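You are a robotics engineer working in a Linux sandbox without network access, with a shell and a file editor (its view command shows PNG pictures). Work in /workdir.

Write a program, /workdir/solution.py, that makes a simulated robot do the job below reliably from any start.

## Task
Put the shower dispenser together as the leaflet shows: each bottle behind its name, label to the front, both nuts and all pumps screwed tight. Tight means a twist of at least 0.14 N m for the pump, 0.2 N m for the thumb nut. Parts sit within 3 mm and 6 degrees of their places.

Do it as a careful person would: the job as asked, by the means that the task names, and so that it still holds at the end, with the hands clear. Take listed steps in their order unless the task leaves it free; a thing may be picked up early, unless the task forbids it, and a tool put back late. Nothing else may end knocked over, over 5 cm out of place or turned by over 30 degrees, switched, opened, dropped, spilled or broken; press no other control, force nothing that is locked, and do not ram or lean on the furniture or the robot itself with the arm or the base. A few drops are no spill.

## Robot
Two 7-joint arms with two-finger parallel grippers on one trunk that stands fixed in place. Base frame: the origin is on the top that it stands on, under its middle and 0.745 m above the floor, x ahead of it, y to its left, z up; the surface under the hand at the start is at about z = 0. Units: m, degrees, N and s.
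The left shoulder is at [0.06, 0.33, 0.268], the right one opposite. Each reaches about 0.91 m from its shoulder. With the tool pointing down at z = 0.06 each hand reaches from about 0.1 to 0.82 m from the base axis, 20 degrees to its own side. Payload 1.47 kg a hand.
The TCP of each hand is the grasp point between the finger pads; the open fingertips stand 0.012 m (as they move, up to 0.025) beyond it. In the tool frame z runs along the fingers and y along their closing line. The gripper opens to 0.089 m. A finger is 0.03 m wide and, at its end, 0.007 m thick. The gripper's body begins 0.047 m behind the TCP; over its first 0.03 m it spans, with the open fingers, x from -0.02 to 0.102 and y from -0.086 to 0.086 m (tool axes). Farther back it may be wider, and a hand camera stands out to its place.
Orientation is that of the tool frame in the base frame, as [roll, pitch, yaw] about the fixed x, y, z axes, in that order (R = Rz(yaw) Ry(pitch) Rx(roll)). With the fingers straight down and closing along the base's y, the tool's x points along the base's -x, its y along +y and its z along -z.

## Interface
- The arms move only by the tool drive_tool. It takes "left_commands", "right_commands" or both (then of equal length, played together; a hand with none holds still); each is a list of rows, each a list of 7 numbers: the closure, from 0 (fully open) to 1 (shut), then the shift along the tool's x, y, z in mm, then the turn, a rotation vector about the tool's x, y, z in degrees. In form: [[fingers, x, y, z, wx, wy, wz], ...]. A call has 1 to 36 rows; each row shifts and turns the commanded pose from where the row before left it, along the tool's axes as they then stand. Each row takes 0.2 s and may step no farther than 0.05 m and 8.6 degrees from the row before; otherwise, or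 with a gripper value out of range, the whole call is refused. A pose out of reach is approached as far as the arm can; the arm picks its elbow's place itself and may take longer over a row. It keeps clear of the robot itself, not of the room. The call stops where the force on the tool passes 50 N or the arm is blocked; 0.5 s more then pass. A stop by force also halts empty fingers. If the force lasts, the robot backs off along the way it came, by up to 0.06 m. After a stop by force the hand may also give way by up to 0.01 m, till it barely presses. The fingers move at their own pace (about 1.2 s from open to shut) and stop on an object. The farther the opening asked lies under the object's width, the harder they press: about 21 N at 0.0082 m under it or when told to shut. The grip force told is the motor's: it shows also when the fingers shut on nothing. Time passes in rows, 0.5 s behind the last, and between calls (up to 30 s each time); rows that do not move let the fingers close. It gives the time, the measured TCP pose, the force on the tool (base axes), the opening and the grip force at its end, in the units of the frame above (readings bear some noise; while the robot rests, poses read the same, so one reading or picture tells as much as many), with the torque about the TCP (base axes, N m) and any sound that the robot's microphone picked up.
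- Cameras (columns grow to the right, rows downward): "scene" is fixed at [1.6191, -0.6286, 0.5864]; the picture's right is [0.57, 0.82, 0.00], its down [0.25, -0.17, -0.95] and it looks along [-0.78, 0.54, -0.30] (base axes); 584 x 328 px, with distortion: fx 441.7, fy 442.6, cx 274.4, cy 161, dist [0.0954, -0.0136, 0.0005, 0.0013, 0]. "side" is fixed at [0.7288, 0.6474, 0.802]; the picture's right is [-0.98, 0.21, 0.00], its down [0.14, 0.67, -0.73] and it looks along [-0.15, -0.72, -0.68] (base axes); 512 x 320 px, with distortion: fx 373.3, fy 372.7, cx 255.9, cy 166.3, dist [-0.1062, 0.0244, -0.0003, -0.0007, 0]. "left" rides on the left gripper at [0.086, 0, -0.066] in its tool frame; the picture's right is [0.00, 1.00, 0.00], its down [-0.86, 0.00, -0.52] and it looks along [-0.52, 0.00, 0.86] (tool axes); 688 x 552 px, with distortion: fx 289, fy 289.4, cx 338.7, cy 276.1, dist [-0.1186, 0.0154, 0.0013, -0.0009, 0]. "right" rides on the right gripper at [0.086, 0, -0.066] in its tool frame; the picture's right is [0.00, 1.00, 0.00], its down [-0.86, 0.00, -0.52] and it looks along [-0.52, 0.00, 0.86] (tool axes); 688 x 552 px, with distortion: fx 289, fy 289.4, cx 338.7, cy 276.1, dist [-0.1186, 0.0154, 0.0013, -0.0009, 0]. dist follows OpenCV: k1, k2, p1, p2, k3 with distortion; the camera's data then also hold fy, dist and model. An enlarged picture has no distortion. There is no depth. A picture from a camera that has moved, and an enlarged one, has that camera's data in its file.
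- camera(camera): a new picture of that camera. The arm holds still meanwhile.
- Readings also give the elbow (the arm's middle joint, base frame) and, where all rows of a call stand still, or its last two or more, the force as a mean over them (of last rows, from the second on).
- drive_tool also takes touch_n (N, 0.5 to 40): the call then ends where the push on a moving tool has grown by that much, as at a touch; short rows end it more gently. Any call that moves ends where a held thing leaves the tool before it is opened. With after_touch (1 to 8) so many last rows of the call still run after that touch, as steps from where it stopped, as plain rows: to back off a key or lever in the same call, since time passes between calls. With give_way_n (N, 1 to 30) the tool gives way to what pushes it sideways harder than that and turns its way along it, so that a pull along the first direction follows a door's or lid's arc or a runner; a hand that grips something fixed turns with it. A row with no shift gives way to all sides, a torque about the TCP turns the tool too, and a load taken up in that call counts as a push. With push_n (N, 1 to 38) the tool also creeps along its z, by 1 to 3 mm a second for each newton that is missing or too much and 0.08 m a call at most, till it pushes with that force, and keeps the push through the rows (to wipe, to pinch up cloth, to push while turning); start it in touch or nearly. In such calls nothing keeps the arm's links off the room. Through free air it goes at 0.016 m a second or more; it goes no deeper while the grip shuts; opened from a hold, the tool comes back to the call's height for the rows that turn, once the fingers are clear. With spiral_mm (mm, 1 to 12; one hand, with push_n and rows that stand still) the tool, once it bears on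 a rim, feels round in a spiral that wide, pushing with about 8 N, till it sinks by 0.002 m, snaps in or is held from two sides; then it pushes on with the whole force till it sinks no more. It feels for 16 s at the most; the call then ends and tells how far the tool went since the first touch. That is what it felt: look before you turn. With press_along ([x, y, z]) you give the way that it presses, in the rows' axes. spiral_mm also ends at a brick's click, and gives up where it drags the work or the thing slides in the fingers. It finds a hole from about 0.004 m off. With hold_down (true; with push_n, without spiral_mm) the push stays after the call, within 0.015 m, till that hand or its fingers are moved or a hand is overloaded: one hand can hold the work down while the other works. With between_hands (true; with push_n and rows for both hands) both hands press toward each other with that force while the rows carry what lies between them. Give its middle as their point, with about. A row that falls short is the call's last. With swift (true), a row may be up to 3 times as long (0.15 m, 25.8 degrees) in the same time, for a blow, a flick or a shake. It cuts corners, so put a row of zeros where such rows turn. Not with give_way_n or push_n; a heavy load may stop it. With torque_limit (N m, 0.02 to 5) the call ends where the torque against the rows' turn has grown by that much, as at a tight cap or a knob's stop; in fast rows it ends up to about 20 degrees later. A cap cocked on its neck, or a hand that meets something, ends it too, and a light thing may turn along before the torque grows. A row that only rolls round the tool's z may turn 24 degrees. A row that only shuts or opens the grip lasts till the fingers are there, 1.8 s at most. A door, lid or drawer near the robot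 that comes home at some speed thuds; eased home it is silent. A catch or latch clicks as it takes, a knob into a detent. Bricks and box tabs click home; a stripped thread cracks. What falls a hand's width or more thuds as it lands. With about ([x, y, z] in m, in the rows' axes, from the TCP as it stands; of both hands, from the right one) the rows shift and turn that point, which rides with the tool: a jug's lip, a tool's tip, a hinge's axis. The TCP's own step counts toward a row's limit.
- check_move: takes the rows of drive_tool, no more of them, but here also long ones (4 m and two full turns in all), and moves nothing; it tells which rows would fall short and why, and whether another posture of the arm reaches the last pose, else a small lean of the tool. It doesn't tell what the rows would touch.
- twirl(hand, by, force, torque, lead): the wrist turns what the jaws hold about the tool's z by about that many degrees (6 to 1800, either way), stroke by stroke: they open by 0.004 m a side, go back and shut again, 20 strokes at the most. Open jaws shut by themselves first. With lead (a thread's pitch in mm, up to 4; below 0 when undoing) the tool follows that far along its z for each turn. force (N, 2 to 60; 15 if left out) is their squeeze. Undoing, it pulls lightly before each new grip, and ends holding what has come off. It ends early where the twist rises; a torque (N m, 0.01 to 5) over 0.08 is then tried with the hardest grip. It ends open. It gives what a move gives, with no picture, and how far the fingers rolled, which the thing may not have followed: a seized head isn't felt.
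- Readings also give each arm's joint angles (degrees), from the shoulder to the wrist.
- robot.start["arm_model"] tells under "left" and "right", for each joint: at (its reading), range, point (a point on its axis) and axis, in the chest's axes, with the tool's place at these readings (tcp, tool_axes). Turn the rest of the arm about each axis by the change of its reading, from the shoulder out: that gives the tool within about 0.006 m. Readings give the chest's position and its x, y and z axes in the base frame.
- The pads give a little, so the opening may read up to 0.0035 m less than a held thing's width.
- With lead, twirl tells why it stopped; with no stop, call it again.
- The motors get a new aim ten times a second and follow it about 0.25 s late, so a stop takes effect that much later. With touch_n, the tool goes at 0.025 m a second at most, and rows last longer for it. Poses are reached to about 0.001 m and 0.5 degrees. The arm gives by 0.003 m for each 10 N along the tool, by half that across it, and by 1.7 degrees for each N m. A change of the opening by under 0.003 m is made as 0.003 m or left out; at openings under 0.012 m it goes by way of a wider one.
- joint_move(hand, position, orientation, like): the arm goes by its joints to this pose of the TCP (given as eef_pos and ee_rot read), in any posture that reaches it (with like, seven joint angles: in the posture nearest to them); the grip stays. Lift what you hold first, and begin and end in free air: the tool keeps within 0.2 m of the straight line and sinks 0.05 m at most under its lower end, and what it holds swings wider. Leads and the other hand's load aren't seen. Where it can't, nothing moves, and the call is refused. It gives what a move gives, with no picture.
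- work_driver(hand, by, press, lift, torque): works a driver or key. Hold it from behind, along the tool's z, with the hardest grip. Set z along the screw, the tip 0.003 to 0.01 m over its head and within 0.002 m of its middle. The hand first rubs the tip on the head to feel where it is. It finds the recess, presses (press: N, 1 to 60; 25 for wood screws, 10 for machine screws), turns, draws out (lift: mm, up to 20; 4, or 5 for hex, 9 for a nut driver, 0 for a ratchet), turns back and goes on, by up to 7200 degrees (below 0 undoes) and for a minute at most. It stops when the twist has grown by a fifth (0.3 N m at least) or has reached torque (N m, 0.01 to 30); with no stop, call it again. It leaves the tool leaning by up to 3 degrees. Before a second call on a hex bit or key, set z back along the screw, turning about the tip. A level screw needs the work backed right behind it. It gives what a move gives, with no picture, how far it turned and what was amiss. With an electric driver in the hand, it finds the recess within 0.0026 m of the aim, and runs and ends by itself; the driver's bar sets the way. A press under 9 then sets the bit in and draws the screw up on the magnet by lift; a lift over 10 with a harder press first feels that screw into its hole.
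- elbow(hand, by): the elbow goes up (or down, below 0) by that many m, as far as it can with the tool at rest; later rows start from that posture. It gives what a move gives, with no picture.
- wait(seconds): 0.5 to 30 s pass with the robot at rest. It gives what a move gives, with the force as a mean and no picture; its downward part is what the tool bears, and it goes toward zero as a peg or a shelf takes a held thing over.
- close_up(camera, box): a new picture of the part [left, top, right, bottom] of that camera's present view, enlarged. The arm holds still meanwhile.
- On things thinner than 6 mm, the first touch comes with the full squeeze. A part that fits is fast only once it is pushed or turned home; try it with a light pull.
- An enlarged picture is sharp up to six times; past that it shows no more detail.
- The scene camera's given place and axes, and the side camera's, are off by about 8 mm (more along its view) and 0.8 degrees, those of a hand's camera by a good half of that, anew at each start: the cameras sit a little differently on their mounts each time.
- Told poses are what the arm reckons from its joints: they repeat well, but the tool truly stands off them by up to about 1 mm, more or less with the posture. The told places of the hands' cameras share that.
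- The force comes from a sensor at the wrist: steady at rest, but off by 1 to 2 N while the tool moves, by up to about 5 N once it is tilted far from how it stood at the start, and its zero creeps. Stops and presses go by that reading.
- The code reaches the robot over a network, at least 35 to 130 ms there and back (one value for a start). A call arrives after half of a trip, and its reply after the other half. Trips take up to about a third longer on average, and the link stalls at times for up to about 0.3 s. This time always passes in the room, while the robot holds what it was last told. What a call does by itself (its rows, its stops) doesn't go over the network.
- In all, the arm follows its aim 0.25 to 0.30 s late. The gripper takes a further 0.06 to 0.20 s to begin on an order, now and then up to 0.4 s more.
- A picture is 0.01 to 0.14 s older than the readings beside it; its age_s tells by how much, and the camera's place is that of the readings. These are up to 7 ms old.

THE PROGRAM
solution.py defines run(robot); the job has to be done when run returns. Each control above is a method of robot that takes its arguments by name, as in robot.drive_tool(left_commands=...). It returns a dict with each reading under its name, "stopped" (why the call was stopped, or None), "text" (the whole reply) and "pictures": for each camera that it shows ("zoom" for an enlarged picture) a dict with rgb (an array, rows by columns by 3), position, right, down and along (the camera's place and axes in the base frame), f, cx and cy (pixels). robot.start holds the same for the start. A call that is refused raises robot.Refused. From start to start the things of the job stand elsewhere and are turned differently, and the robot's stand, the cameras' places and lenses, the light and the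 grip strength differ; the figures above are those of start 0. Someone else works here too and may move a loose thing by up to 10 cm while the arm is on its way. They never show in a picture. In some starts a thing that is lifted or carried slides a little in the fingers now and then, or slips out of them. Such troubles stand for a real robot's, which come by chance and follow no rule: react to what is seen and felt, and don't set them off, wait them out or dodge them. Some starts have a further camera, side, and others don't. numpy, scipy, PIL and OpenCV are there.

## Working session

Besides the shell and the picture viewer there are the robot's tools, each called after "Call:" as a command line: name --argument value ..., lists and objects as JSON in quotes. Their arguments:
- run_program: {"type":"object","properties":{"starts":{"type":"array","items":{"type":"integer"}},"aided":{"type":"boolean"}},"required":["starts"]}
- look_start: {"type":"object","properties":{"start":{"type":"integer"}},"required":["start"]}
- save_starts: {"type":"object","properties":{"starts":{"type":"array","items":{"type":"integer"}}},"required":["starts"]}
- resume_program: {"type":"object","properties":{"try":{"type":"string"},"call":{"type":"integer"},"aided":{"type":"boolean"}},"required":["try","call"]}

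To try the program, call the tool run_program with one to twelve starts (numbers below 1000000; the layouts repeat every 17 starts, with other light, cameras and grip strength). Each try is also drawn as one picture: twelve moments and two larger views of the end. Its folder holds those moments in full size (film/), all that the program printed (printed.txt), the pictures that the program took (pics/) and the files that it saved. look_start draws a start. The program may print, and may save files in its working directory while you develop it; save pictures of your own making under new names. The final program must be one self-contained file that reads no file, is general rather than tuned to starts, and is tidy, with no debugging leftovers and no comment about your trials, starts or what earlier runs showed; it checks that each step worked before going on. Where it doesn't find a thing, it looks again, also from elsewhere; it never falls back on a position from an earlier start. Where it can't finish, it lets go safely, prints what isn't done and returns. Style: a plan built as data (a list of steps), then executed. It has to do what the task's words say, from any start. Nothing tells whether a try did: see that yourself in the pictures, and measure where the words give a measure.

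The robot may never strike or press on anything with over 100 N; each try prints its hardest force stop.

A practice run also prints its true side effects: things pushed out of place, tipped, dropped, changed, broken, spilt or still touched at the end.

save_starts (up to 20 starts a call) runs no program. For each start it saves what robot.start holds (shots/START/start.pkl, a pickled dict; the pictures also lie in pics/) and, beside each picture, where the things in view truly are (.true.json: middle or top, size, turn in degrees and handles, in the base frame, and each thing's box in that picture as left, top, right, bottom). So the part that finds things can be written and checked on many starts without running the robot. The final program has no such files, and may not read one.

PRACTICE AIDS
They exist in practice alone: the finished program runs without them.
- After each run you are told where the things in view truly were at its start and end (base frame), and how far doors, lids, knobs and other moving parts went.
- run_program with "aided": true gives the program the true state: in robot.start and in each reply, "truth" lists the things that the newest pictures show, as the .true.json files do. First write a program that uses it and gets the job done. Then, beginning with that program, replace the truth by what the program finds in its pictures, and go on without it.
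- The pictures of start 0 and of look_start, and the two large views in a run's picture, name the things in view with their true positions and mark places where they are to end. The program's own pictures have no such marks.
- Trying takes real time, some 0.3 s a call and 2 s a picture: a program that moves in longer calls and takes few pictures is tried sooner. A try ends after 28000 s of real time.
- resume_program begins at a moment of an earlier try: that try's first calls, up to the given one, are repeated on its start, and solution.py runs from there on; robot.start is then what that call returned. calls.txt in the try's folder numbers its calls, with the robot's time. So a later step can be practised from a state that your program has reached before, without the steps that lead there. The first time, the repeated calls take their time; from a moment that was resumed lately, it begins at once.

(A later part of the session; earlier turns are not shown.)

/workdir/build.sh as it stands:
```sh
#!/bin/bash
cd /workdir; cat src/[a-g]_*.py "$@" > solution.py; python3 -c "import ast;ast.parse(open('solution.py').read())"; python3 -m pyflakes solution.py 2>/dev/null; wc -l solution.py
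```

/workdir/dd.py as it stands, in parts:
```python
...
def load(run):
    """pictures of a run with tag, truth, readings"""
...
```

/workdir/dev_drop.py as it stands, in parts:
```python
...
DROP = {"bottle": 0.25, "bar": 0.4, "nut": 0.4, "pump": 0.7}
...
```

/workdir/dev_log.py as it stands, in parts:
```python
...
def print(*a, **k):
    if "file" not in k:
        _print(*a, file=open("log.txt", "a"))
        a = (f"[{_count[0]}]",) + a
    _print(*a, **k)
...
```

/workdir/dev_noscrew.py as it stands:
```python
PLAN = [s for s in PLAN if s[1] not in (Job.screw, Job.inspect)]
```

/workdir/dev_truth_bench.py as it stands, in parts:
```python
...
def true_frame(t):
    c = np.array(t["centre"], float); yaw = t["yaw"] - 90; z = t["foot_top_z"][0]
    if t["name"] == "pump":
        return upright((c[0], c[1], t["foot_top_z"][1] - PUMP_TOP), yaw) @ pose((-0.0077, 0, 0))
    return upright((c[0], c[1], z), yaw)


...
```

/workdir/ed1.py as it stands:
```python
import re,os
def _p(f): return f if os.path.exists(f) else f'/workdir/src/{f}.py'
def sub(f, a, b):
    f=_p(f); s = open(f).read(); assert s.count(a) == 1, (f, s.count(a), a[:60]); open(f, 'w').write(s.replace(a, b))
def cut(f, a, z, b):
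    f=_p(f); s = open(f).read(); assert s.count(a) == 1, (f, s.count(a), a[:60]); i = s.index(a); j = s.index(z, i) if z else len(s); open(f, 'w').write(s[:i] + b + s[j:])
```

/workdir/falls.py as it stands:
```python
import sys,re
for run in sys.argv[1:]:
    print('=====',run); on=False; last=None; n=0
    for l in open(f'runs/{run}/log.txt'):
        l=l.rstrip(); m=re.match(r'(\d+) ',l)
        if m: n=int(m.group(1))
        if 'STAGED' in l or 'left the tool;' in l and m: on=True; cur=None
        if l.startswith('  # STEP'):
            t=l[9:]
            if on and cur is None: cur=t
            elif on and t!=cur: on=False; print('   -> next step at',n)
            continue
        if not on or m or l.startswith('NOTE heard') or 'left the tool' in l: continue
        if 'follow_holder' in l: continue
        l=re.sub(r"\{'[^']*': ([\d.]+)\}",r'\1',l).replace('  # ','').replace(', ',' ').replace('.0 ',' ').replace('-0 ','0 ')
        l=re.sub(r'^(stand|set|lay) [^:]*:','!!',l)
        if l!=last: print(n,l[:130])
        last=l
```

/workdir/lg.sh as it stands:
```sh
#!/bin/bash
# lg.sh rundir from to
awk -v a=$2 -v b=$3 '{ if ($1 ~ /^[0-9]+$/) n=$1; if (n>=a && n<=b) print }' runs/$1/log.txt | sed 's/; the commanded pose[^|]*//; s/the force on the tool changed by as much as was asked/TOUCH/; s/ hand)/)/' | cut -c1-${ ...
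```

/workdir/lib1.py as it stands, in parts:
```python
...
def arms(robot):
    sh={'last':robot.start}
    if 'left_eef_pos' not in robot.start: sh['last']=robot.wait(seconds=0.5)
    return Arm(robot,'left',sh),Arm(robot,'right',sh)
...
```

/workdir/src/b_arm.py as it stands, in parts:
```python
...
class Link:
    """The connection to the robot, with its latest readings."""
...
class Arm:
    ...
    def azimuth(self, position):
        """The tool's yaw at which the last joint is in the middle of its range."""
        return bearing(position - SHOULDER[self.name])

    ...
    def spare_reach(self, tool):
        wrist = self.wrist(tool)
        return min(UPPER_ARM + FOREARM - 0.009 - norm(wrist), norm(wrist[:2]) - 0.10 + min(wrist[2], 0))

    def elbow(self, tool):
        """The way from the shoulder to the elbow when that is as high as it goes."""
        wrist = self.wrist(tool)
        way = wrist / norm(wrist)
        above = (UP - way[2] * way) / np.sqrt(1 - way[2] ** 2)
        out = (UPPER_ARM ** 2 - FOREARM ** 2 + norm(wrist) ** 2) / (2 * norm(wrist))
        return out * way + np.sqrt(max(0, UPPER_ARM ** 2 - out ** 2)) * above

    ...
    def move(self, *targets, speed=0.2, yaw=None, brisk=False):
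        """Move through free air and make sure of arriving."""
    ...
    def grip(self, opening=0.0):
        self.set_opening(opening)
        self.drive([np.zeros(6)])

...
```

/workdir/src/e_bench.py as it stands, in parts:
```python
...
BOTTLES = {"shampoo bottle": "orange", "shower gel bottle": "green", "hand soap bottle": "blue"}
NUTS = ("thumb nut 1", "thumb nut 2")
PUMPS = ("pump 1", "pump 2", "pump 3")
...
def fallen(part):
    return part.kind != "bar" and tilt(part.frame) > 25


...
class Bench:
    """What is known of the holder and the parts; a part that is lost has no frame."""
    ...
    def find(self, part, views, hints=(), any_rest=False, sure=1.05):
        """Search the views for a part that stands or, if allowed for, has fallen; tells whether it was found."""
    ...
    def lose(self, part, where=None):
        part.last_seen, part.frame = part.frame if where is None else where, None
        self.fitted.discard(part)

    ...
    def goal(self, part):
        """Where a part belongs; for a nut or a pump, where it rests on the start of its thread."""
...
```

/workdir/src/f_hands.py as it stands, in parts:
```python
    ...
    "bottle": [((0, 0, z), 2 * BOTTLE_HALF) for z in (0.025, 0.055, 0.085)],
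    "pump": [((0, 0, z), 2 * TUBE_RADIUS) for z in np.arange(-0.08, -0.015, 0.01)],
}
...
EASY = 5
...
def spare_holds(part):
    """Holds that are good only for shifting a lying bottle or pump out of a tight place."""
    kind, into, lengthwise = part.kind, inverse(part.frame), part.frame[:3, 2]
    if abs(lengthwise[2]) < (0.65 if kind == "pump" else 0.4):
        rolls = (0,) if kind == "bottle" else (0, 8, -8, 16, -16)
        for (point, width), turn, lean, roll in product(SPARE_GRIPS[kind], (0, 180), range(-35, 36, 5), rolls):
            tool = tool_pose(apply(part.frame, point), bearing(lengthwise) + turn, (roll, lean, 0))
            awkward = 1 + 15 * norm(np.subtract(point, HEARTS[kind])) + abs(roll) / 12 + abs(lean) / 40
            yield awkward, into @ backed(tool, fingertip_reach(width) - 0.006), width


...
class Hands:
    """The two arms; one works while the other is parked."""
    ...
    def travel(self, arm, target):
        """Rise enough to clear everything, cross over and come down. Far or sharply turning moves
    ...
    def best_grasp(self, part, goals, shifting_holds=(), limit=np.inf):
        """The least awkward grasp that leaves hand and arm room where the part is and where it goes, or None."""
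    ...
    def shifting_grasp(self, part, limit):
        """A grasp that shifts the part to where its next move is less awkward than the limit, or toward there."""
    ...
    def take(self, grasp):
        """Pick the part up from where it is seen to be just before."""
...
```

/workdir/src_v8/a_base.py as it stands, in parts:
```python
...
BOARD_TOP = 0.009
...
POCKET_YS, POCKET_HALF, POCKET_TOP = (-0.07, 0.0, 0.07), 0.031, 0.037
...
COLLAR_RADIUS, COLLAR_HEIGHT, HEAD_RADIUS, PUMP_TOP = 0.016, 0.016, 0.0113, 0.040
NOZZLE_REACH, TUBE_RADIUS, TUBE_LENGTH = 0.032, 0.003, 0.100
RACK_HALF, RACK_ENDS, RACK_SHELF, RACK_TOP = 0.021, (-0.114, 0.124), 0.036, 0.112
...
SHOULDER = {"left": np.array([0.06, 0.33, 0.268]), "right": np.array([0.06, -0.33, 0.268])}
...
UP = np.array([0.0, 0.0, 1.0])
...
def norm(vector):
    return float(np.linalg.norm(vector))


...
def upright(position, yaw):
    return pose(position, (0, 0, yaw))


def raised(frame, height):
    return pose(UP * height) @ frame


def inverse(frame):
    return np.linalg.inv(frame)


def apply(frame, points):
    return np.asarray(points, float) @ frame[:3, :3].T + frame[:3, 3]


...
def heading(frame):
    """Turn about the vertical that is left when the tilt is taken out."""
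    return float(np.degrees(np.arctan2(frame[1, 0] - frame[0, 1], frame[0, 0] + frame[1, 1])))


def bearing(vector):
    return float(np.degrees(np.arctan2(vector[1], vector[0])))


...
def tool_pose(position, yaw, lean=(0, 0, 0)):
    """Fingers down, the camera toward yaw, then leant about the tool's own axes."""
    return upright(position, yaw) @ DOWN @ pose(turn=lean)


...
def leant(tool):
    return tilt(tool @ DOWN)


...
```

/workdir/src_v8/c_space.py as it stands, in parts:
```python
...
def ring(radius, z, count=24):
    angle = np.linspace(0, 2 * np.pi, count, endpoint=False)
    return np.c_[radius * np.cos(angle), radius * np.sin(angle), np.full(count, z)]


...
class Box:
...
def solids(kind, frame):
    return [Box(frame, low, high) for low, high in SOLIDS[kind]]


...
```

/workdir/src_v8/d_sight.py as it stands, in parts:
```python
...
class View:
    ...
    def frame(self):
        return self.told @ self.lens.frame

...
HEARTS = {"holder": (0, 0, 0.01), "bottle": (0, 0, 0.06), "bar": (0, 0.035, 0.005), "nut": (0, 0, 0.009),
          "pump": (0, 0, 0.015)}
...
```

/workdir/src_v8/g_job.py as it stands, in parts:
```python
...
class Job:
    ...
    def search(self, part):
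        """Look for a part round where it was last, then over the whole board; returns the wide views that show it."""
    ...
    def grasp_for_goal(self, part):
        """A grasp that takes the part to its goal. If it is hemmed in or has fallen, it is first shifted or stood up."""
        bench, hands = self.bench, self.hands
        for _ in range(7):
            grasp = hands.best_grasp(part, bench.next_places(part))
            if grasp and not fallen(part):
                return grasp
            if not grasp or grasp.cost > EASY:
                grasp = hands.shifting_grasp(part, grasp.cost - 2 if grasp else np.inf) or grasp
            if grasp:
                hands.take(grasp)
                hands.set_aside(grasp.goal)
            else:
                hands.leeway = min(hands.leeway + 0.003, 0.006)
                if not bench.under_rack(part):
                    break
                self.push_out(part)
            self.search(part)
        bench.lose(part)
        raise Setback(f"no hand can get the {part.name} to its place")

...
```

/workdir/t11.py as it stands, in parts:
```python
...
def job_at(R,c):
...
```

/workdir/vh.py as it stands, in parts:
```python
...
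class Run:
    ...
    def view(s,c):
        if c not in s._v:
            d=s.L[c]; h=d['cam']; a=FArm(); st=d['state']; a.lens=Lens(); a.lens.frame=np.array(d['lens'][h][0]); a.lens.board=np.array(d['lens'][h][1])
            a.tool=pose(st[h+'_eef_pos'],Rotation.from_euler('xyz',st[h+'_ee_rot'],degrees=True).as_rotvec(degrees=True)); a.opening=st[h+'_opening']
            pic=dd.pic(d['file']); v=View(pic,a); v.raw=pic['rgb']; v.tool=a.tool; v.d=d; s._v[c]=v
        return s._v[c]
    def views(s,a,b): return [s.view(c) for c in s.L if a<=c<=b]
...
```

```bash
cd /workdir && cat > t65.py <<'EOF'
from t11 import *
LE=pickle.load(open('/tmp/le.pkl','rb'))
def true_job(s):
    ts={json.dumps([t['name'],t['centre']]):t for f in glob.glob(f'shots/{s}/pics/*.true.json') for t in (lambda j: j if isinstance(j,list) else j.get('things',j))(json.load(open(f))) if 'centre' in t}.values()
    J=Job.__new__(Job); J.link=Link(Rob); B=J.bench=Bench(); J.hands=Hands(J.link,B); f=B.holder.frame=LE[s][0]
    get=lambda n,ax: sorted((true_frame(t) for t in ts if t['name']==n),key=lambda F:(inverse(f)@F)[ax,3])
    for n in (*BOTTLES,'locking bar'): B.parts[n].frame=get(n,0)[0]
    for n,F in zip(NUTS+PUMPS,get('thumb nut',1)+get('pump',0)): B.parts[n].frame=F
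    for p in B.parts.values(): p.home=p.frame
    B.pockets=dict(zip(BOTTLES,POCKET_YS))
    B.fixtures=[Box(f,(-1,-1,-.1),(1,1,-BOARD_TOP)),Box(f,(-.1,-.36,-.1),(.19,.36,0)),Box(f,(-.5,-.27,0),(-.125,.4,.2)),Box(f,(-.5,-.27,0),(-.19,.4,.28))]
    B.leaflet_ridge=Box(f,(-0.33,-0.19,0),(-0.26,0.34,0.256))
    first,_,last=(B.parts[n].home[:3,3] for n in PUMPS); B.rack.frame=upright((first+last)/2-UP*RACK_TOP,bearing(last-first)+90); B.fixtures+=solids("bar rest",B.parts["locking bar"].home)
    return J
def ridge(s,arm,tool):
    l=LE[s][1]; edge=apply(upright(l['centre'][:2]+[0],l['yaw']-90),np.linspace((-.03,-.21,.265),(-.03,.21,.265),43))
    return round(1000*np.linalg.norm((SHOULDER[arm.name]+np.linspace(0,1,21)[:,None]*arm.elbow(tool))[:,None]-edge,axis=2).min())
if __name__=='__main__':
  for s in range(17):
    res=[]
    for old in (1,0):
        J=true_job(s); B=J.bench; out=[]
        if old: B.leaflet_ridge=Box(np.eye(4),(5,5,5),(6,6,6))
        for p in B.parts.values():
            g=J.hands.best_grasp(p,[B.goal(p)])
            out.append('NONE' if not g else f"{g.arm.name[0]}{leant(g.place):.0f}:{min(ridge(s,g.arm,t) for t in (p.frame@g.hold,g.place))}"); p.frame=B.goal(p)
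        res.append(out)
    print(s,' '.join(a if a==b else f'[{a}>{b}]' for a,b in zip(*res)))
EOF
python3 t65.py
```

```text
0 r0:217 r0:207 r0:191 r0:115 l10:122 l10:137 l0:122 l0:139 l0:149
1 r0:316 r0:284 r0:234 l0:97 l10:116 l10:132 l0:147 l0:149 l0:132
2 r0:228 r0:206 r0:171 l0:86 l10:91 l10:119 l0:134 l0:139 l0:125
3 r0:144 r0:137 r0:125 r0:87 l10:151 l10:161 l0:149 l0:170 l0:178
4 r0:174 r0:165 r0:152 r0:111 l10:119 l10:139 l0:133 l0:150 l0:153
5 r0:274 r0:246 r0:203 l0:94 l10:98 l10:130 l0:144 l0:148 l0:131
6 r0:451 l0:172 r0:398 r0:417 l0:131 l10:98 l0:160 l0:141 l10:122
7 r0:160 r0:149 r0:131 [l0:86>r0:83] l0:113 l10:132 l0:127 l0:139 l0:142
8 r0:182 r0:172 r0:158 r0:106 l10:117 l10:127 l0:117 l0:133 l0:140
9 r0:187 r0:177 r0:161 l0:83 l10:90 l10:114 l0:113 l0:120 l0:121
10 r0:168 r0:163 r0:154 r0:133 [r10:100>r10:103] l20:100 l0:133 l0:145 l0:147
11 r0:250 r0:232 r0:205 [l0:72>r0:121] l0:101 l10:118 l0:123 l0:132 l0:125
12 r0:538 l0:133 r0:482 r0:506 [l10:77>l10:81] l0:108 l0:128 l0:117 l10:101
13 r0:228 r0:218 r0:201 r0:163 [r20:113>l20:124] l10:138 l0:143 l0:155 l0:146
14 r0:209 r0:198 r0:182 r0:127 r0:82 [l10:85>l10:89] l0:107 l0:121 l0:123
15 r0:164 r0:204 r20:145 l0:368 l0:328 l10:386 l0:353 l0:375 l0:388
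16 r0:141 r0:136 r0:129 r0:86 r0:76 l0:153 l10:160 l0:172 l0:193
```

```bash
cd /workdir && grep -B2 "did not close" runs/043_start67/log.txt | grep -v "NOTE\|did not close\|^--" | sed 's/ M \[[^]]*\]//; s/ j \[.*//' | cut -c1-150; python3 falls.py 043_start67 | grep "find pump 3 True.*at"; python3 falls.py 043_start78 | tail -22 | cut -c1-100; ./lg.sh 043_start78 618 626 200 | sed 's/ M \[[^]]*\]//'
```

```text
444 855 r drive 16 {'touch_n': 5.0} [0.6864, -0.0506, 0.0379] [179.9, -4.1, -12.5] F [-0.4, -0.1, 0.3] op 0.0221 0.1
445 856 r drive 1  [0.6861, -0.0474, 0.0381] [-179.8, -4.2, -12.4] F [2.3, 3.6, 0.5] op 0.0115 28.0
466 922 r drive 1  [0.6862, -0.0465, 0.0378] [-179.9, 5.2, 166.2] F [-0.9, -0.8, 1.1] op 0.0115 28.1
492 993 l drive 16 {'touch_n': 5.0} [0.6929, -0.0496, 0.0376] [-179.9, -14.8, -13.4] F [0.2, 0.0, 0.6] op 0.0221 0.1
493 994 l drive 1  [0.6929, -0.0495, 0.0376] [-179.9, -14.8, -13.4] F [-0.3, -0.1, 0.4] op 0.012 27.6
519 1069 r drive 16 {'touch_n': 5.0} [0.6862, -0.0468, 0.0384] [-179.9, -4.3, -12.7] F [-0.6, -0.4, 0.6] op 0.0216 0.1
520 1070 r drive 1  [0.6861, -0.0468, 0.0381] [-179.9, -4.3, -12.7] F [-0.6, -0.4, 0.8] op 0.0115 27.9
563 1198 r drive 15 {'touch_n': 5.0} [0.6702, -0.044, 0.0383] [-180.0, -24.9, -12.8] F [-1.4, -1.0, 1.3] op 0.0223 0.0
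564 1200 r drive 1  [0.6703, -0.0445, 0.0383] [-179.9, -24.9, -12.2] F [-0.5, -2.1, 0.7] op 0.0115 27.9
429 find pump 3 True 0.39 ('at' [201.6 23.1 9.3 -47.7 89.1 -59.5])
455 find pump 3 True 0.9 ('at' [201.7 26.2 7.9 -49.3 88.6 -62.6])
477 find pump 3 True 0.89 ('at' [201.8 26 7.9 -54.6 88 -66.4])
506 find pump 3 True 0.89 ('at' [202 25.9 7.9 -52.3 87.8 -64.5])
530 find pump 3 True 0.87 ('at' [201.1 26.1 8 -55.4 87.6 -66.8])
549 find pump 3 True 0.89 ('at' [201.2 26.2 8.3 -55.8 87.5 -67.6])
636 find pump 1 True 0.43 ('at' [157.5 172.5 16.9 91.9 -1.9 -40.2])
648 find pump 1 True 0.21 [-0.3 1.2 -0.2 0.6 -0.1 4.0]
653 recheck pump 1 0.59 0.59 [0.2 0 1.4 0.2 0.3 -0.1]
663 in_fingers pump 1 None 0.08 [0 0 0 0 0 0.0]
681 find pump 1 True 0.33 ('at' [-0.6 -68.9 140.5 8.2 8.9 -65.3])
693 find pump 1 True 0.81 [-0.2 0.2 0.9 0.4 0.1 0.4]
695 recheck pump 1 0.84 0.84 [1.4 -0.8 0.2 -0.2 0.5 0.8]
703 in_fingers pump 1 None 0.22 [-1.3 -0.7 -0.8 -0.1 -0.1 -0.1]
714 in_fingers pump 1 None 0.21 [-0.4 0.4 -0.3 -0.2 0.2 -0.1]
714 follow_neck shampoo bottle None 0.47 [0 0 0 0 0 -0.0]
719 recheck pump 1 0.9 0.9 [-0.2 -0.4 -0.6 0 0 0.1]
   -> next step at 719
732 STAGED FALL of pump 2 [0.495 0.155 0.296]
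741 find pump 2 True 0.34 ('at' [50.2 228.8 98.3 -8.6 9.6 79.7])
753 find pump 2 True 0.83 [-0.3 0.1 0.5 -0.6 0.1 -1.5]
753 recheck pump 3 0.89 0.89 [0.2 0.2 0.1 0 0 -0.3]
755 recheck pump 2 0.86 0.86 [-0.2 -0.1 0 -0.1 -0.1 0.3]
761 in_fingers pump 2 None 0.78 [0.4 0.1 -2.6 0.3 0.3 -0.3]
765 in_fingers pump 2 None 0.44 [-0.2 0 0.9 0.2 0.7 -0.1]
765 follow_neck shower gel bottle None 0 [0 0 0 0 0 0.0]
770 recheck pump 2 0.85 0.85 [-1.4 -0.3 -0.1 0 0 -0.1]
   -> next step at 770
618 1054 l drive 2  [0.4904, 0.1546, 0.1113] [180.0, -15.0, -147.2] F [0.2, 0.2, 0.1] op 0.0216 0.1 j [19, -2, 14, -139] 
619 1058 l drive 16 {'touch_n': 5.0} [0.4747, 0.1441, 0.0434] [180.0, -15.1, -147.2] F [0.2, 0.2, 0.6] op 0.0216 0.0 j [20, 0, 16, -140] 
620 1060 l drive 1  [0.4747, 0.1442, 0.0434] [180.0, -15.1, -147.2] F [0.0, 0.3, 0.5] op 0.005 26.4 j [20, 0, 16, -140] 
621 1061 l drive 4  [0.4746, 0.1443, 0.0727] [-180.0, -15.1, -147.1] F [0.3, 0.2, -0.6] op 0.005 26.3 j [20, 0, 15, -139] 
NOTE heard: thud
622 1069 l drive 36  [0.6427, 0.1835, 0.1661] [-179.7, -15.0, 62.8] F [0.2, -0.2, 0.2] op 0.005 26.1 j [31, -14, -10, 86] heard: thud
623 1070 l drive 1  [0.6428, 0.1833, 0.1666] [-179.7, -15.0, 62.8] F [0.2, 0.0, 0.1] op 0.005 26.6 j [31, -14, -10, 86] 
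624 camera left look_at_load<set_aside
  # in_fingers pump 1 None {'pump 1': 0.42} [-0.0, 0.0, 0.0, 0.0, 0.0, 0.0]
625 1073 l drive 10  [0.6424, 0.1834, 0.0536] [179.7, -15.0, 63.0] F [0.5, 0.1, 0.3] op 0.005 26.0 j [30, -14, -10, 89] 
626 1075 l drive 7 {'touch_n': 3.0} [0.6423, 0.1825, 0.0377] [179.8, -15.0, 63.0] F [0.5, 0.1, 0.4] op 0.005 26.3 j [30, -14, -10, 89] 
```

```bash
cd /workdir && python3 - <<'EOF'
from ed1 import *
sub('f_hands','''"pump": [((0, 0, z), 2 * TUBE_RADIUS) for z in''','''"pump": [((0, 0, z), TUBE_RADIUS + BARREL_RADIUS) for z in''')
sub('a_base','''NOZZLE_REACH, TUBE_RADIUS, TUBE_LENGTH = 0.032, 0.003, 0.100''','''NOZZLE_REACH, BARREL_RADIUS, TUBE_RADIUS, TUBE_LENGTH = 0.032, 0.0057, 0.003, 0.100''')
sub('f_hands','''            awkward = 1 + 15 * norm(np.subtract(point, HEARTS[kind])) + abs(roll) / 12 + abs(lean) / 40
''','''            if kind == "pump" and np.abs(apply(inverse(into @ tool), ring(COLLAR_RADIUS, 0))[:, 0]).min() < 0.019:
                continue
            awkward = 1 + 15 * norm(np.subtract(point, HEARTS[kind])) + abs(roll) / 12 + abs(lean) / 40
''')
sub('g_job','''            if grasp and not fallen(part):
                return grasp
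            if not grasp or grasp.cost > EASY:
                grasp = hands.shifting_grasp(part, grasp.cost - 2 if grasp else np.inf) or grasp
            if grasp:
''','''            awkward = not grasp or (grasp.cost > EASY and (fallen(part) or len(hands.failed_picks) > 1))
            shift = awkward and hands.shifting_grasp(part, grasp.cost - 2 if grasp else np.inf)
            if grasp and not shift and not fallen(part):
                return grasp
            grasp = shift or grasp
            if grasp:
''')
EOF
cat > dev_bar.py <<'EOF'


# ==== dev only: let the bar fall at several places
def stage_bar(job, k):
    bench, hands = job.bench, job.hands; part = bench.parts["locking bar"]
    rng = np.random.default_rng(int(abs(job.link.robot.start["right_eef_pos"][1] * 1e6)) + k)
    if part.frame is None: job.search(part)
    g = job.grasp_for_goal(part); hands.take(g); arm = g.arm
    arm.move(raised(arm.aim, 0.03), speed=0.08)
    x = rng.uniform(*[(0.06, 0.095), (0.03, 0.065), (0.06, 0.125), (-0.005, 0.035)][k])
    turn = 180 * round(heading(inverse(bench.holder.frame) @ part.frame) / 180)
    frame = bench.holder.frame @ upright((x, rng.normal(0, 0.008), 0.165), turn + rng.normal(0, 2))
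    hands.travel(arm, frame @ g.hold); arm.grip(0.056)
    bench.lose(part, frame); hands.grasp = None; hands.failed_picks = []
    print("STAGED FALL of bar at", round(x, 3))
PLAN = PLAN[:5] + [("stage", stage_bar, k) for k in range(4)] + [PLAN[5], PLAN[-1]]
ATTEMPTS = 6
EOF
./build.sh dev_bar.py dev_log.py
```

```text
2075 solution.py
```

Call:
run_program --starts '[71,77,63,66,67,8]' --aided true

```text
start 71: the program ran to its end; ended at 425 s after 239 calls; force stops 0; side effects: sd bar was dropped, not set down; picture: runs/044_start71/film.png
truly, at the start (base frame, m): shampoo bottle middle [0.56, -0.288, 0.075], turned 96.0 degrees; shower gel bottle middle [0.483, -0.245, 0.075], turned -31.0 degrees; hand soap bottle middle [0.637, -0.327, 0.075], turned -9.0 degrees; locking bar middle [0.655, -0.03, 0.024], turned 90.0 degrees; pump middle [0.635, 0.247, 0.091], turned -180.0 degrees; pump middle [0.56, 0.247, 0.091], turned -180.0 degrees; pump middle [0.485, 0.247, 0.091], turned -180.0 degrees; thumb nut middle [0.618, 0.149, 0.017], turned -155.0 degrees; thumb nut middle [0.57, 0.16, 0.017], turned 90.0 degrees; shower dispenser leaflet middle [0.22, -0.016, 0.133], turned 84.0 degrees; dispenser holder middle [0.515, -0.03, 0.077], turned 90.0 degrees; red t-shirt middle [0.54, 0.786, 0.028], its own corners (two of the hem, then the upper outer ends) [[0.603, 0.768, 0.002], [0.574, 0.855, 0.002], [0.544, 0.882, 0.001], [0.584, 0.704, 0.001]], the middle of its top edge [0.44, 0.807, 0.002], 20% lying open; beige work board middle [0.56, -0.03, 0.061], turned 90.0 degrees
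truly, at the end (base frame, m): shampoo bottle middle [0.515, -0.1, 0.087], turned 90.0 degrees; shower gel bottle middle [0.516, -0.031, 0.087], turned 90.0 degrees; hand soap bottle middle [0.515, 0.04, 0.087], turned 90.0 degrees; locking bar middle [0.514, -0.03, 0.129], turned 90.0 degrees; pump middle [0.635, 0.247, 0.091], turned 180.0 degrees; pump middle [0.56, 0.247, 0.091], turned 180.0 degrees; pump middle [0.485, 0.247, 0.091], turned 180.0 degrees; thumb nut middle [0.618, 0.149, 0.017], turned -155.0 degrees; thumb nut middle [0.57, 0.16, 0.017], turned 90.0 degrees
[95] NOTE heard: thud
[95] STAGED FALL of bar at 0.062
[137] NOTE heard: thud
[137] STAGED FALL of bar at 0.036
[176] NOTE heard: thud
[176] STAGED FALL of bar at 0.065
[216] STAGED FALL of bar at -0.0
[239] The dispenser is put together.
[239] real time 659 cpu 53 turned []

start 77: the program ran to its end; ended at 744 s after 415 calls; force stops 0; side effects: sd bar was dropped, not set down; picture: runs/044_start77/film.png
truly, at the start (base frame, m): shampoo bottle middle [0.51, -0.238, 0.075], turned 96.0 degrees; shower gel bottle middle [0.42, -0.18, 0.075], turned 82.0 degrees; hand soap bottle middle [0.6, -0.296, 0.075], turned 94.0 degrees; locking bar middle [0.605, 0.02, 0.024], turned 90.0 degrees; pump middle [0.585, 0.297, 0.091], turned -180.0 degrees; pump middle [0.51, 0.297, 0.091], turned -180.0 degrees; pump middle [0.435, 0.297, 0.091], turned -180.0 degrees; thumb nut middle [0.6, 0.21, 0.017], turned 90.0 degrees; thumb nut middle [0.52, 0.21, 0.017], turned 90.0 degrees; dispenser holder middle [0.465, 0.02, 0.077], turned 90.0 degrees; beige work board middle [0.51, 0.02, 0.061], turned 90.0 degrees; shower dispenser leaflet middle [0.197, 0.035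, 0.133], turned 94.0 degrees
truly, at the end (base frame, m): shampoo bottle middle [0.465, -0.049, 0.087], turned 90.0 degrees; shower gel bottle middle [0.466, 0.02, 0.087], turned 90.0 degrees; hand soap bottle middle [0.465, 0.09, 0.087], turned 90.0 degrees; locking bar middle [0.465, 0.021, 0.129], turned 90.0 degrees; pump middle [0.585, 0.297, 0.091], turned -180.0 degrees; pump middle [0.51, 0.297, 0.091], turned -180.0 degrees; pump middle [0.435, 0.297, 0.091], turned -180.0 degrees; thumb nut middle [0.6, 0.21, 0.017], turned 90.0 degrees; thumb nut middle [0.52, 0.21, 0.017], turned 90.0 degrees; shower dispenser leaflet middle [0.197, 0.035, 0.133], turned 94.0 degrees
[53] stand the shampoo bottle behind its name: the right hand did not arrive (stopped in row 16 (right hand): the held thing left the tool; the commanded pose is now the measured one)
[183] STAGED FALL of bar at 0.091
[225] NOTE heard: thud
[225] STAGED FALL of bar at 0.064
[237] stage: the fingers met something on the way to the locking bar
[292] NOTE heard: thud
[292] STAGED FALL of bar at 0.091
[334] STAGED FALL of bar at 0.02
[386] NOTE heard: thud | stopped in row 6 (left hand): the held thing left the tool; the commanded pose is now the measured one
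[386] lay the locking bar over the necks: the left hand did not arrive (stopped in row 6 (left hand): the held thing left the tool; the commanded pose is now the measured one)
[415] The dispenser is put together.
[415] real time 1074 cpu 96 turned []

start 63: the program ran to its end; ended at 535 s after 266 calls; force stops 0; side effects: sd bar was dropped, not set down; picture: runs/044_start63/film.png
truly, at the start (base frame, m): shampoo bottle middle [0.281, -0.181, 0.075], turned 78.0 degrees; shower gel bottle middle [0.243, -0.052, 0.075], turned 43.0 degrees; hand soap bottle middle [0.286, -0.28, 0.075], turned 49.0 degrees; locking bar middle [0.513, -0.06, 0.024], turned 45.0 degrees; pump middle [0.695, 0.15, 0.091], turned 135.0 degrees; pump middle [0.642, 0.203, 0.091], turned 135.0 degrees; pump middle [0.588, 0.256, 0.091], turned 135.0 degrees; thumb nut middle [0.643, 0.078, 0.017], turned 45.0 degrees; thumb nut middle [0.587, 0.134, 0.017], turned 45.0 degrees; shower dispenser leaflet middle [0.305, 0.327, 0.133], turned 42.0 degrees; dispenser holder middle [0.414, 0.039, 0.077], turned 45.0 degrees; beige work board middle [0.445, 0.007, 0.061], turned 45.0 degrees
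truly, at the end (base frame, m): shampoo bottle middle [0.364, -0.011, 0.087], turned 45.0 degrees; shower gel bottle middle [0.413, 0.039, 0.087], turned 44.0 degrees; hand soap bottle middle [0.464, 0.089, 0.087], turned 45.0 degrees; locking bar middle [0.414, 0.04, 0.129], turned 45.0 degrees; pump middle [0.695, 0.15, 0.091], turned 135.0 degrees; pump middle [0.642, 0.203, 0.091], turned 135.0 degrees; pump middle [0.588, 0.256, 0.091], turned 135.0 degrees; thumb nut middle [0.643, 0.078, 0.017], turned 45.0 degrees; thumb nut middle [0.587, 0.134, 0.017], turned 45.0 degrees; shower dispenser leaflet middle [0.305, 0.327, 0.133], turned 42.0 degrees
[103] NOTE heard: thud
[103] STAGED FALL of bar at 0.088
[140] STAGED FALL of bar at 0.038
[182] NOTE heard: thud
[182] STAGED FALL of bar at 0.078
[220] STAGED FALL of bar at 0.014
[266] The dispenser is put together.
[266] real time 895 cpu 73 turned []

start 66: the program ran to its end; ended at 218 s after 121 calls; force stops 0; side effects: none; picture: runs/044_start66/film.png
truly, at the start (base frame, m): shampoo bottle middle [0.671, -0.161, 0.075], turned 141.0 degrees; shower gel bottle middle [0.566, -0.184, 0.075], turned 127.0 degrees; hand soap bottle middle [0.775, -0.138, 0.075], turned 139.0 degrees; locking bar middle [0.555, 0.089, 0.024], turned 135.0 degrees; pump middle [0.345, 0.27, 0.091], turned -135.0 degrees; pump middle [0.292, 0.217, 0.091], turned -135.0 degrees; pump middle [0.239, 0.164, 0.091], turned -135.0 degrees; thumb nut middle [0.429, 0.225, 0.017], turned 180.0 degrees; thumb nut middle [0.361, 0.163, 0.017], turned 135.0 degrees; shower dispenser leaflet middle [0.271, -0.186, 0.076], turned 135.0 degrees; beige work board middle [0.488, 0.021, 0.061], turned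 135.0 degrees; dispenser holder middle [0.456, -0.011, 0.077], turned 135.0 degrees
truly, at the end (base frame, m): shampoo bottle middle [0.505, -0.061, 0.087], turned 135.0 degrees; shower gel bottle middle [0.456, -0.011, 0.087], turned 135.0 degrees; hand soap bottle middle [0.85, -0.06, 0.027], turned 103.0 degrees; locking bar middle [0.555, 0.089, 0.024], turned 135.0 degrees; pump middle [0.345, 0.27, 0.091], turned -135.0 degrees; pump middle [0.292, 0.217, 0.091], turned -135.0 degrees; pump middle [0.239, 0.164, 0.091], turned -135.0 degrees; thumb nut middle [0.429, 0.225, 0.017], turned 180.0 degrees; thumb nut middle [0.361, 0.163, 0.017], turned 135.0 degrees; shower dispenser leaflet middle [0.271, -0.186, 0.076], turned 135.0 degrees
[80] NOTE heard: thud | stopped in row 11 (right hand): the held thing left the tool; the commanded pose is now the measured one
[80] stand the hand soap bottle behind its name: the right hand did not arrive (stopped in row 11 (right hand): the held thing left the tool; the commanded pose is now the measured one)
[94] stand the hand soap bottle behind its name: no hand can get the hand soap bottle to its place
[99] stand the hand soap bottle behind its name: no hand can get the hand soap bottle to its place
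[104] stand the hand soap bottle behind its name: no hand can get the hand soap bottle to its place
[109] stand the hand soap bottle behind its name: no hand can get the hand soap bottle to its place
[119] stand the hand soap bottle behind its name: no hand can get the hand soap bottle to its place
[121] Not done: stand the hand soap bottle behind its name; stage; stage; stage; stage; lay the locking bar over the necks; clear the hands
[121] real time 346 cpu 29 turned []

start 67: the program ran to its end; ended at 397 s after 221 calls; force stops 0; side effects: sd bar was dropped, not set down; picture: runs/044_start67/film.png
truly, at the start (base frame, m): shampoo bottle middle [0.56, -0.338, 0.075], turned 96.0 degrees; shower gel bottle middle [0.47, -0.28, 0.075], turned 82.0 degrees; hand soap bottle middle [0.647, -0.358, 0.075], turned 171.0 degrees; locking bar middle [0.655, -0.08, 0.024], turned 90.0 degrees; pump middle [0.635, 0.197, 0.091], turned -180.0 degrees; pump middle [0.56, 0.197, 0.091], turned -180.0 degrees; pump middle [0.485, 0.197, 0.091], turned -180.0 degrees; thumb nut middle [0.642, 0.092, 0.017], turned -142.0 degrees; thumb nut middle [0.572, 0.091, 0.017], turned 90.0 degrees; red t-shirt middle [0.54, 0.736, 0.028], its own corners (two of the hem, then the upper outer ends) [[0.603, 0.718, 0.002], [0.574, 0.805, 0.002], [0.544, 0.832, 0.001], [0.584, 0.654, 0.001]], the middle of its top edge [0.44, 0.757, 0.002], 20% lying open
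truly, at the end (base frame, m): shampoo bottle middle [0.514, -0.15, 0.087], turned 90.0 degrees; shower gel bottle middle [0.514, -0.08, 0.087], turned 90.0 degrees; hand soap bottle middle [0.514, -0.01, 0.087], turned 90.0 degrees; locking bar middle [0.515, -0.079, 0.129], turned 90.0 degrees; pump middle [0.635, 0.197, 0.091], turned -180.0 degrees; pump middle [0.56, 0.197, 0.091], turned -180.0 degrees; pump middle [0.485, 0.197, 0.091], turned -180.0 degrees; thumb nut middle [0.642, 0.092, 0.017], turned -142.0 degrees; thumb nut middle [0.572, 0.091, 0.017], turned 90.0 degrees
[11] find the holder: the holder and its name plates are not seen clearly
[111] NOTE heard: thud
[111] STAGED FALL of bar at 0.084
[150] NOTE heard: thud
[150] STAGED FALL of bar at 0.06
[193] NOTE heard: thud
[193] STAGED FALL of bar at 0.124
[211] STAGED FALL of bar at 0.002
[221] The dispenser is put together.
[221] real time 632 cpu 56 turned []

start 8: the program ran to its end; ended at 523 s after 290 calls; force stops 0; side effects: sd bar was dropped, not set down; picture: runs/044_start8/film.png
truly, at the start (base frame, m): shampoo bottle middle [0.56, -0.288, 0.075], turned 96.0 degrees; shower gel bottle middle [0.47, -0.23, 0.075], turned 82.0 degrees; hand soap bottle middle [0.655, -0.363, 0.075], turned -168.0 degrees; locking bar middle [0.655, -0.03, 0.024], turned 90.0 degrees; pump middle [0.635, 0.247, 0.091], turned -180.0 degrees; pump middle [0.56, 0.247, 0.091], turned -180.0 degrees; pump middle [0.485, 0.247, 0.091], turned -180.0 degrees; thumb nut middle [0.65, 0.16, 0.017], turned 90.0 degrees; thumb nut middle [0.57, 0.16, 0.017], turned 90.0 degrees; shower dispenser leaflet middle [0.218, 0.013, 0.133], turned 94.0 degrees; dispenser holder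 middle [0.515, -0.03, 0.077], turned 90.0 degrees; red t-shirt middle [0.54, 0.786, 0.028], its own corners (two of the hem, then the upper outer ends) [[0.603, 0.768, 0.002], [0.574, 0.855, 0.002], [0.544, 0.882, 0.001], [0.584, 0.704, 0.001]], the middle of its top edge [0.44, 0.807, 0.002], 20% lying open; beige work board middle [0.56, -0.03, 0.061], turned 90.0 degrees
truly, at the end (base frame, m): shampoo bottle middle [0.515, -0.1, 0.087], turned 90.0 degrees; shower gel bottle middle [0.515, -0.03, 0.087], turned 90.0 degrees; hand soap bottle middle [0.514, 0.039, 0.087], turned 90.0 degrees; locking bar middle [0.514, -0.03, 0.129], turned 90.0 degrees; pump middle [0.635, 0.247, 0.091], turned -180.0 degrees; pump middle [0.56, 0.247, 0.091], turned -180.0 degrees; pump middle [0.485, 0.247, 0.091], turned -180.0 degrees; thumb nut middle [0.65, 0.16, 0.017], turned 90.0 degrees; thumb nut middle [0.57, 0.16, 0.017], turned 90.0 degrees; shower dispenser leaflet middle [0.218, 0.013, 0.133], turned 94.0 degrees
[63] stand the shower gel bottle behind its name: the right hand did not arrive (stopped in row 4 (right hand): the held thing left the tool; the commanded pose is now the measured one)
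[111] NOTE heard: thud
[111] STAGED FALL of bar at 0.083
[150] NOTE heard: thud
[150] STAGED FALL of bar at 0.063
[193] STAGED FALL of bar at 0.095
[232] STAGED FALL of bar at 0.03
[290] The dispenser is put together.
[290] real time 779 cpu 71 turned []
```

```bash
cd /workdir; ./lg.sh 044_start67 0 14 120 | sed 's/ F \[.*//' ; ./lg.sh 044_start66 76 81 150 | sed 's/ M \[[^]]*\]//'; grep "find hand soap" runs/044_start66/log.txt | tail -2; cat > t66.py <<'EOF'
from t39 import *
R=Run('044_start66'); c=max(k for k in R.L if k<=99); J=job_at(R,c); p=J.bench.parts['hand soap bottle']
print(J.bench.find(p,R.views(84,99),[],True)); print(p.frame[:3]*100)
a=J.hands.arms[0]; n=apply(p.frame,(0,0,.118))
for lean in (30,40,50,60): print(lean,[round(a.spare_reach(raised(tool_pose(n,a.azimuth(n),(0,s*lean,0)),h)),3) for s in (1,-1) for h in (0,.15)])
R2=Run('044_start67'); 
import glob
ims=[R.view(c).raw[::2,::2,::-1]]+[cv2.imread(f)[::2,::2] for f in sorted(glob.glob('runs/044_start67/pics/*t.png'))[:5]]
cv2.imwrite('v/a.png',np.vstack([np.hstack(ims[:3]),np.hstack(ims[3:])])); print(sorted(glob.glob('runs/044_start67/pics/*t.png'))[:5])
EOF
python3 t66.py
```

```text
  # STEP find the holder
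1 2 l drive 3 {'swift': 1.0} [0.3759, 0.5761, 0.3202] [-180.0, 0.0, -180.0]
2 5 l joint 0  [0.2798, 0.2993, 0.4201] [-179.7, 0.1, -7.7]
3 6 r drive 2 {'swift': 1.0} [0.3281, -0.6277, 0.3404] [-180.0, 0.0, -179.9]
4 8 r joint 0  [0.676, -0.1804, 0.3195] [179.8, -0.1, -121.4]
5 camera right look_from<look_around
6 11 r drive 9 {'swift': 1.0} [0.6751, -0.1822, 0.3202] [-179.9, -0.1, -31.5]
7 camera right look_from<look_around
8 13 r drive 9 {'swift': 1.0} [0.6684, -0.159, 0.3202] [179.9, -0.1, 60.8]
9 camera right look_from<look_around
10 16 r drive 9 {'swift': 1.0} [0.6702, -0.1586, 0.3206] [180.0, -0.2, 150.6]
11 camera right look_from<look_around
  # calibrate holder False {'holder': 0.23} [-8.3, -5.0, 0.2, -0.0, 0.0, -0.2]
find the holder: the holder and its name plates are not seen clearly
  # STEP find the holder
12 17 r drive 2 {'swift': 1.0} [0.6702, -0.1586, 0.3206] [-180.0, -0.2, 150.5]
13 19 r joint 0  [0.3794, 0.0053, 0.3205] [179.8, 0.2, -178.6]
14 camera right look_from<look_around
76 142 r drive 2  [0.7483, -0.1483, 0.208] [-179.9, -20.2, 19.0] F [-0.3, 0.1, -0.1] op 0.0504 0.0 j [12, 3, 0, -5] 
77 146 r drive 15 {'touch_n': 5.0} [0.771, -0.1406, 0.1429] [-179.9, -20.2, 19.0] F [-0.2, -0.1, -0.2] op 0.0504 0.1 j [13, 3, 0
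78 147 r drive 1  [0.7708, -0.1401, 0.1428] [-179.9, -20.2, 19.0] F [-0.2, 0.0, -0.1] op 0.023 28.2 j [13, 3, 0, -5] 
79 149 r drive 4  [0.7708, -0.1402, 0.1732] [-179.9, -20.2, 19.0] F [-0.1, 0.1, -0.5] op 0.023 27.9 j [13, 3, 0, -4] 
NOTE heard: thud | stopped in row 11 (right): the held thing left the tool
80 152 r drive 27  [0.6652, -0.0911, 0.3075] [-180.0, -20.1, 17.8] F [-0.1, -0.1, 0.1] op 0.0 22.0 j [19, 3, -3, 6] heard: thud | s
stand the hand soap bottle behind its name: the right hand did not arrive (stopped in row 11 (right): the held thing left the tool
81 153 r drive 1  [0.6652, -0.0909, 0.3074] [180.0, -20.0, 17.9] F [-0.1, -0.1, -0.2] op 0.014 0.1 j [19, 3, -3, 6] 
  # STEP stand the hand soap bottle behind its name
  # find hand soap bottle True {'hand soap bottle': 0.98} ('at', [190.7, -278.3, 25.8, 24.3, 95.3, -26.9])
  # find hand soap bottle True {'hand soap bottle': 0.97} [-0.1, -0.2, -0.5, -0.0, 0.0, -0.1]
True
[[ -9.7 -22.3  97.   78.7]
 [ -7.8  97.3  21.6  -7.3]
 [-99.2  -5.4 -11.2   3.4]]
30 [-0.061, -0.062, -0.305, -0.317]
40 [-0.039, -0.031, -0.348, -0.358]
50 [-0.025, -0.009, -0.388, -0.394]
60 [-0.023, 0.004, -0.425, -0.427]
['runs/044_start67/pics/000_left.png', 'runs/044_start67/pics/000_right.png', 'runs/044_start67/pics/006_right.png', 'runs/044_start67/pics/009_right.png', 'runs/044_start67/pics/011_right.png']
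```

View /workdir/v/a.png

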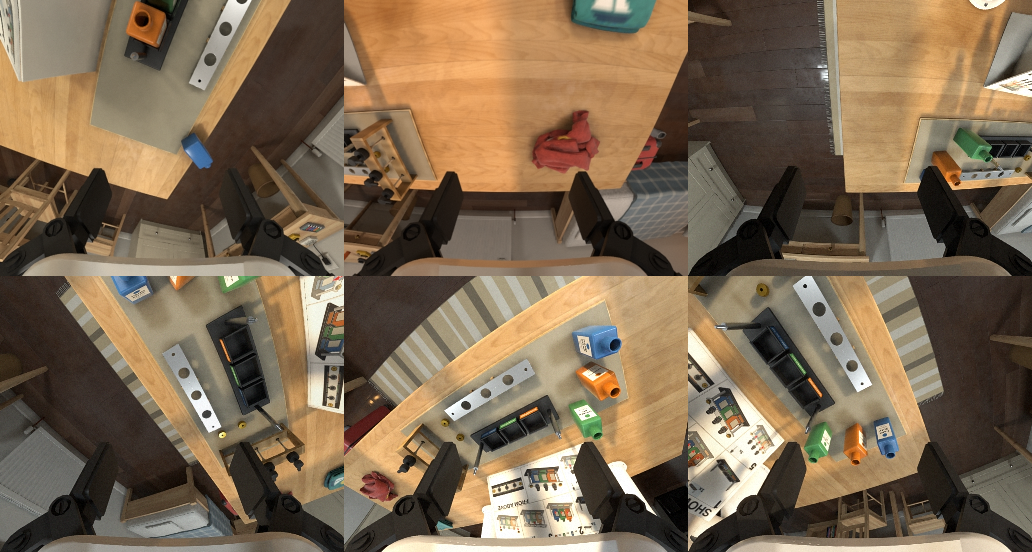

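```bash
cd /workdir && cat t40.py
```

```text
"""MC: fallen parts.  args: seed count kind"""
from t39 import *
rng=np.random.default_rng(int(sys.argv[1])); res=[]; kind=sys.argv[3]
runs=['027_start33','027_start35','027_start40','033_start4','032_start7','027_start15','025_start22','025_start28','025_start29','025_start31']
RR={r:Run(r) for r in runs}; names=list(BOTTLES)+['locking bar']+list(NUTS)+list(PUMPS)
def case(i):
    R=RR[runs[i%len(runs)]]; J=job_at(R,R.tagged('take')[0]); B=J.bench; H=B.holder.frame
    name=rng.choice([n for n in names if B.parts[n].kind==kind]); p=B.parts[name]
    for n in names[:names.index(name)]:
        q=B.parts[n]; q.frame=raised(B.goal(q),-THREADS[q.kind].depth if q.kind in THREADS else 0); B.fitted.add(q)
    boxes=B.obstacles(p); way=(B.goal(p)-p.frame)[:2,3]
    for _ in range(500):
        xy=p.home[:2,3]+way*rng.uniform(0,.7)**2/.7+rng.normal(size=2)*{'bottle':.05,'nut':.035,'pump':.06}[kind]
        tip={'bottle':90,'pump':96,'nut':rng.choice([180,180,90,90,42,0])}[kind]; spin={'bottle':0,'nut':0,'pump':rng.choice([65,-65])}[kind]
        f=pose(np.r_[xy,BOARD_TOP])@resting(kind,pose(turn=Rotation.from_euler('ZYZ',[rng.uniform(0,360),tip,spin],degrees=True).as_rotvec(degrees=True)))
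        pts=apply(f,outline(kind)); pts[:,2]=np.maximum(pts[:,2],BOARD_TOP+.002)
        if clearance(pts,boxes)>.001 and apply(inverse(H),np.r_[xy,0])[0]<.24: break
    p.frame=f; return R,J,p,tip
if __name__=='__main__':
  for i in range(int(sys.argv[2])):
    R,J,p,tip=case(i); f=p.frame; H=J.bench.holder.frame; t0=time.process_time(); k=chain(J,p,False); res.append(k)
    if k<0:
        print(i,R.name,round(heading(H)),p.name,tip,(inverse(H)@f)[:2,3]*1000,'axis',round(wrap(bearing(f[:3,2])-heading(H))),'stuck at',(inverse(H)@p.frame)[:2,3]*1000,round(tilt(p.frame)),'under' if J.bench.under_rack(p) else '',round(time.process_time()-t0),'s',flush=True)
        if len(sys.argv)>4: picks(J,p,1)
  res=np.array(res); print('steps',np.bincount(res[res>=0]),'none',(res<0).mean())
```

```bash
cd /workdir && (timeout 560 python3 t40.py 5 60 bottle > /tmp/mb.txt 2>&1 &) ; timeout 560 python3 t40.py 5 80 nut > /tmp/mn.txt 2>&1; sleep 20; cat /tmp/mb.txt /tmp/mn.txt | tr -s ' '
```

```text
Still running in the background as job /tmp/bash_jobs.1000/c89e251b6b97 (pid 6716).
```

```bash
cd /workdir && cat /tmp/mb.txt /tmp/mn.txt | tr -s ' '
```

```text
steps [ 0 23 32 4 1] none 0.0
```

```bash
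cd /workdir && cat > dev_nopump.py <<'EOF'
DROP.update({"bottle": 0.6, "bar": 0.3, "nut": 0.95, "pump": 0})
PLAN = [s for s in PLAN if "pump" not in s[0]]
EOF
./build.sh dev_noscrew.py dev_drop.py dev_nopump.py dev_log.py
```

```text
2094 solution.py
```

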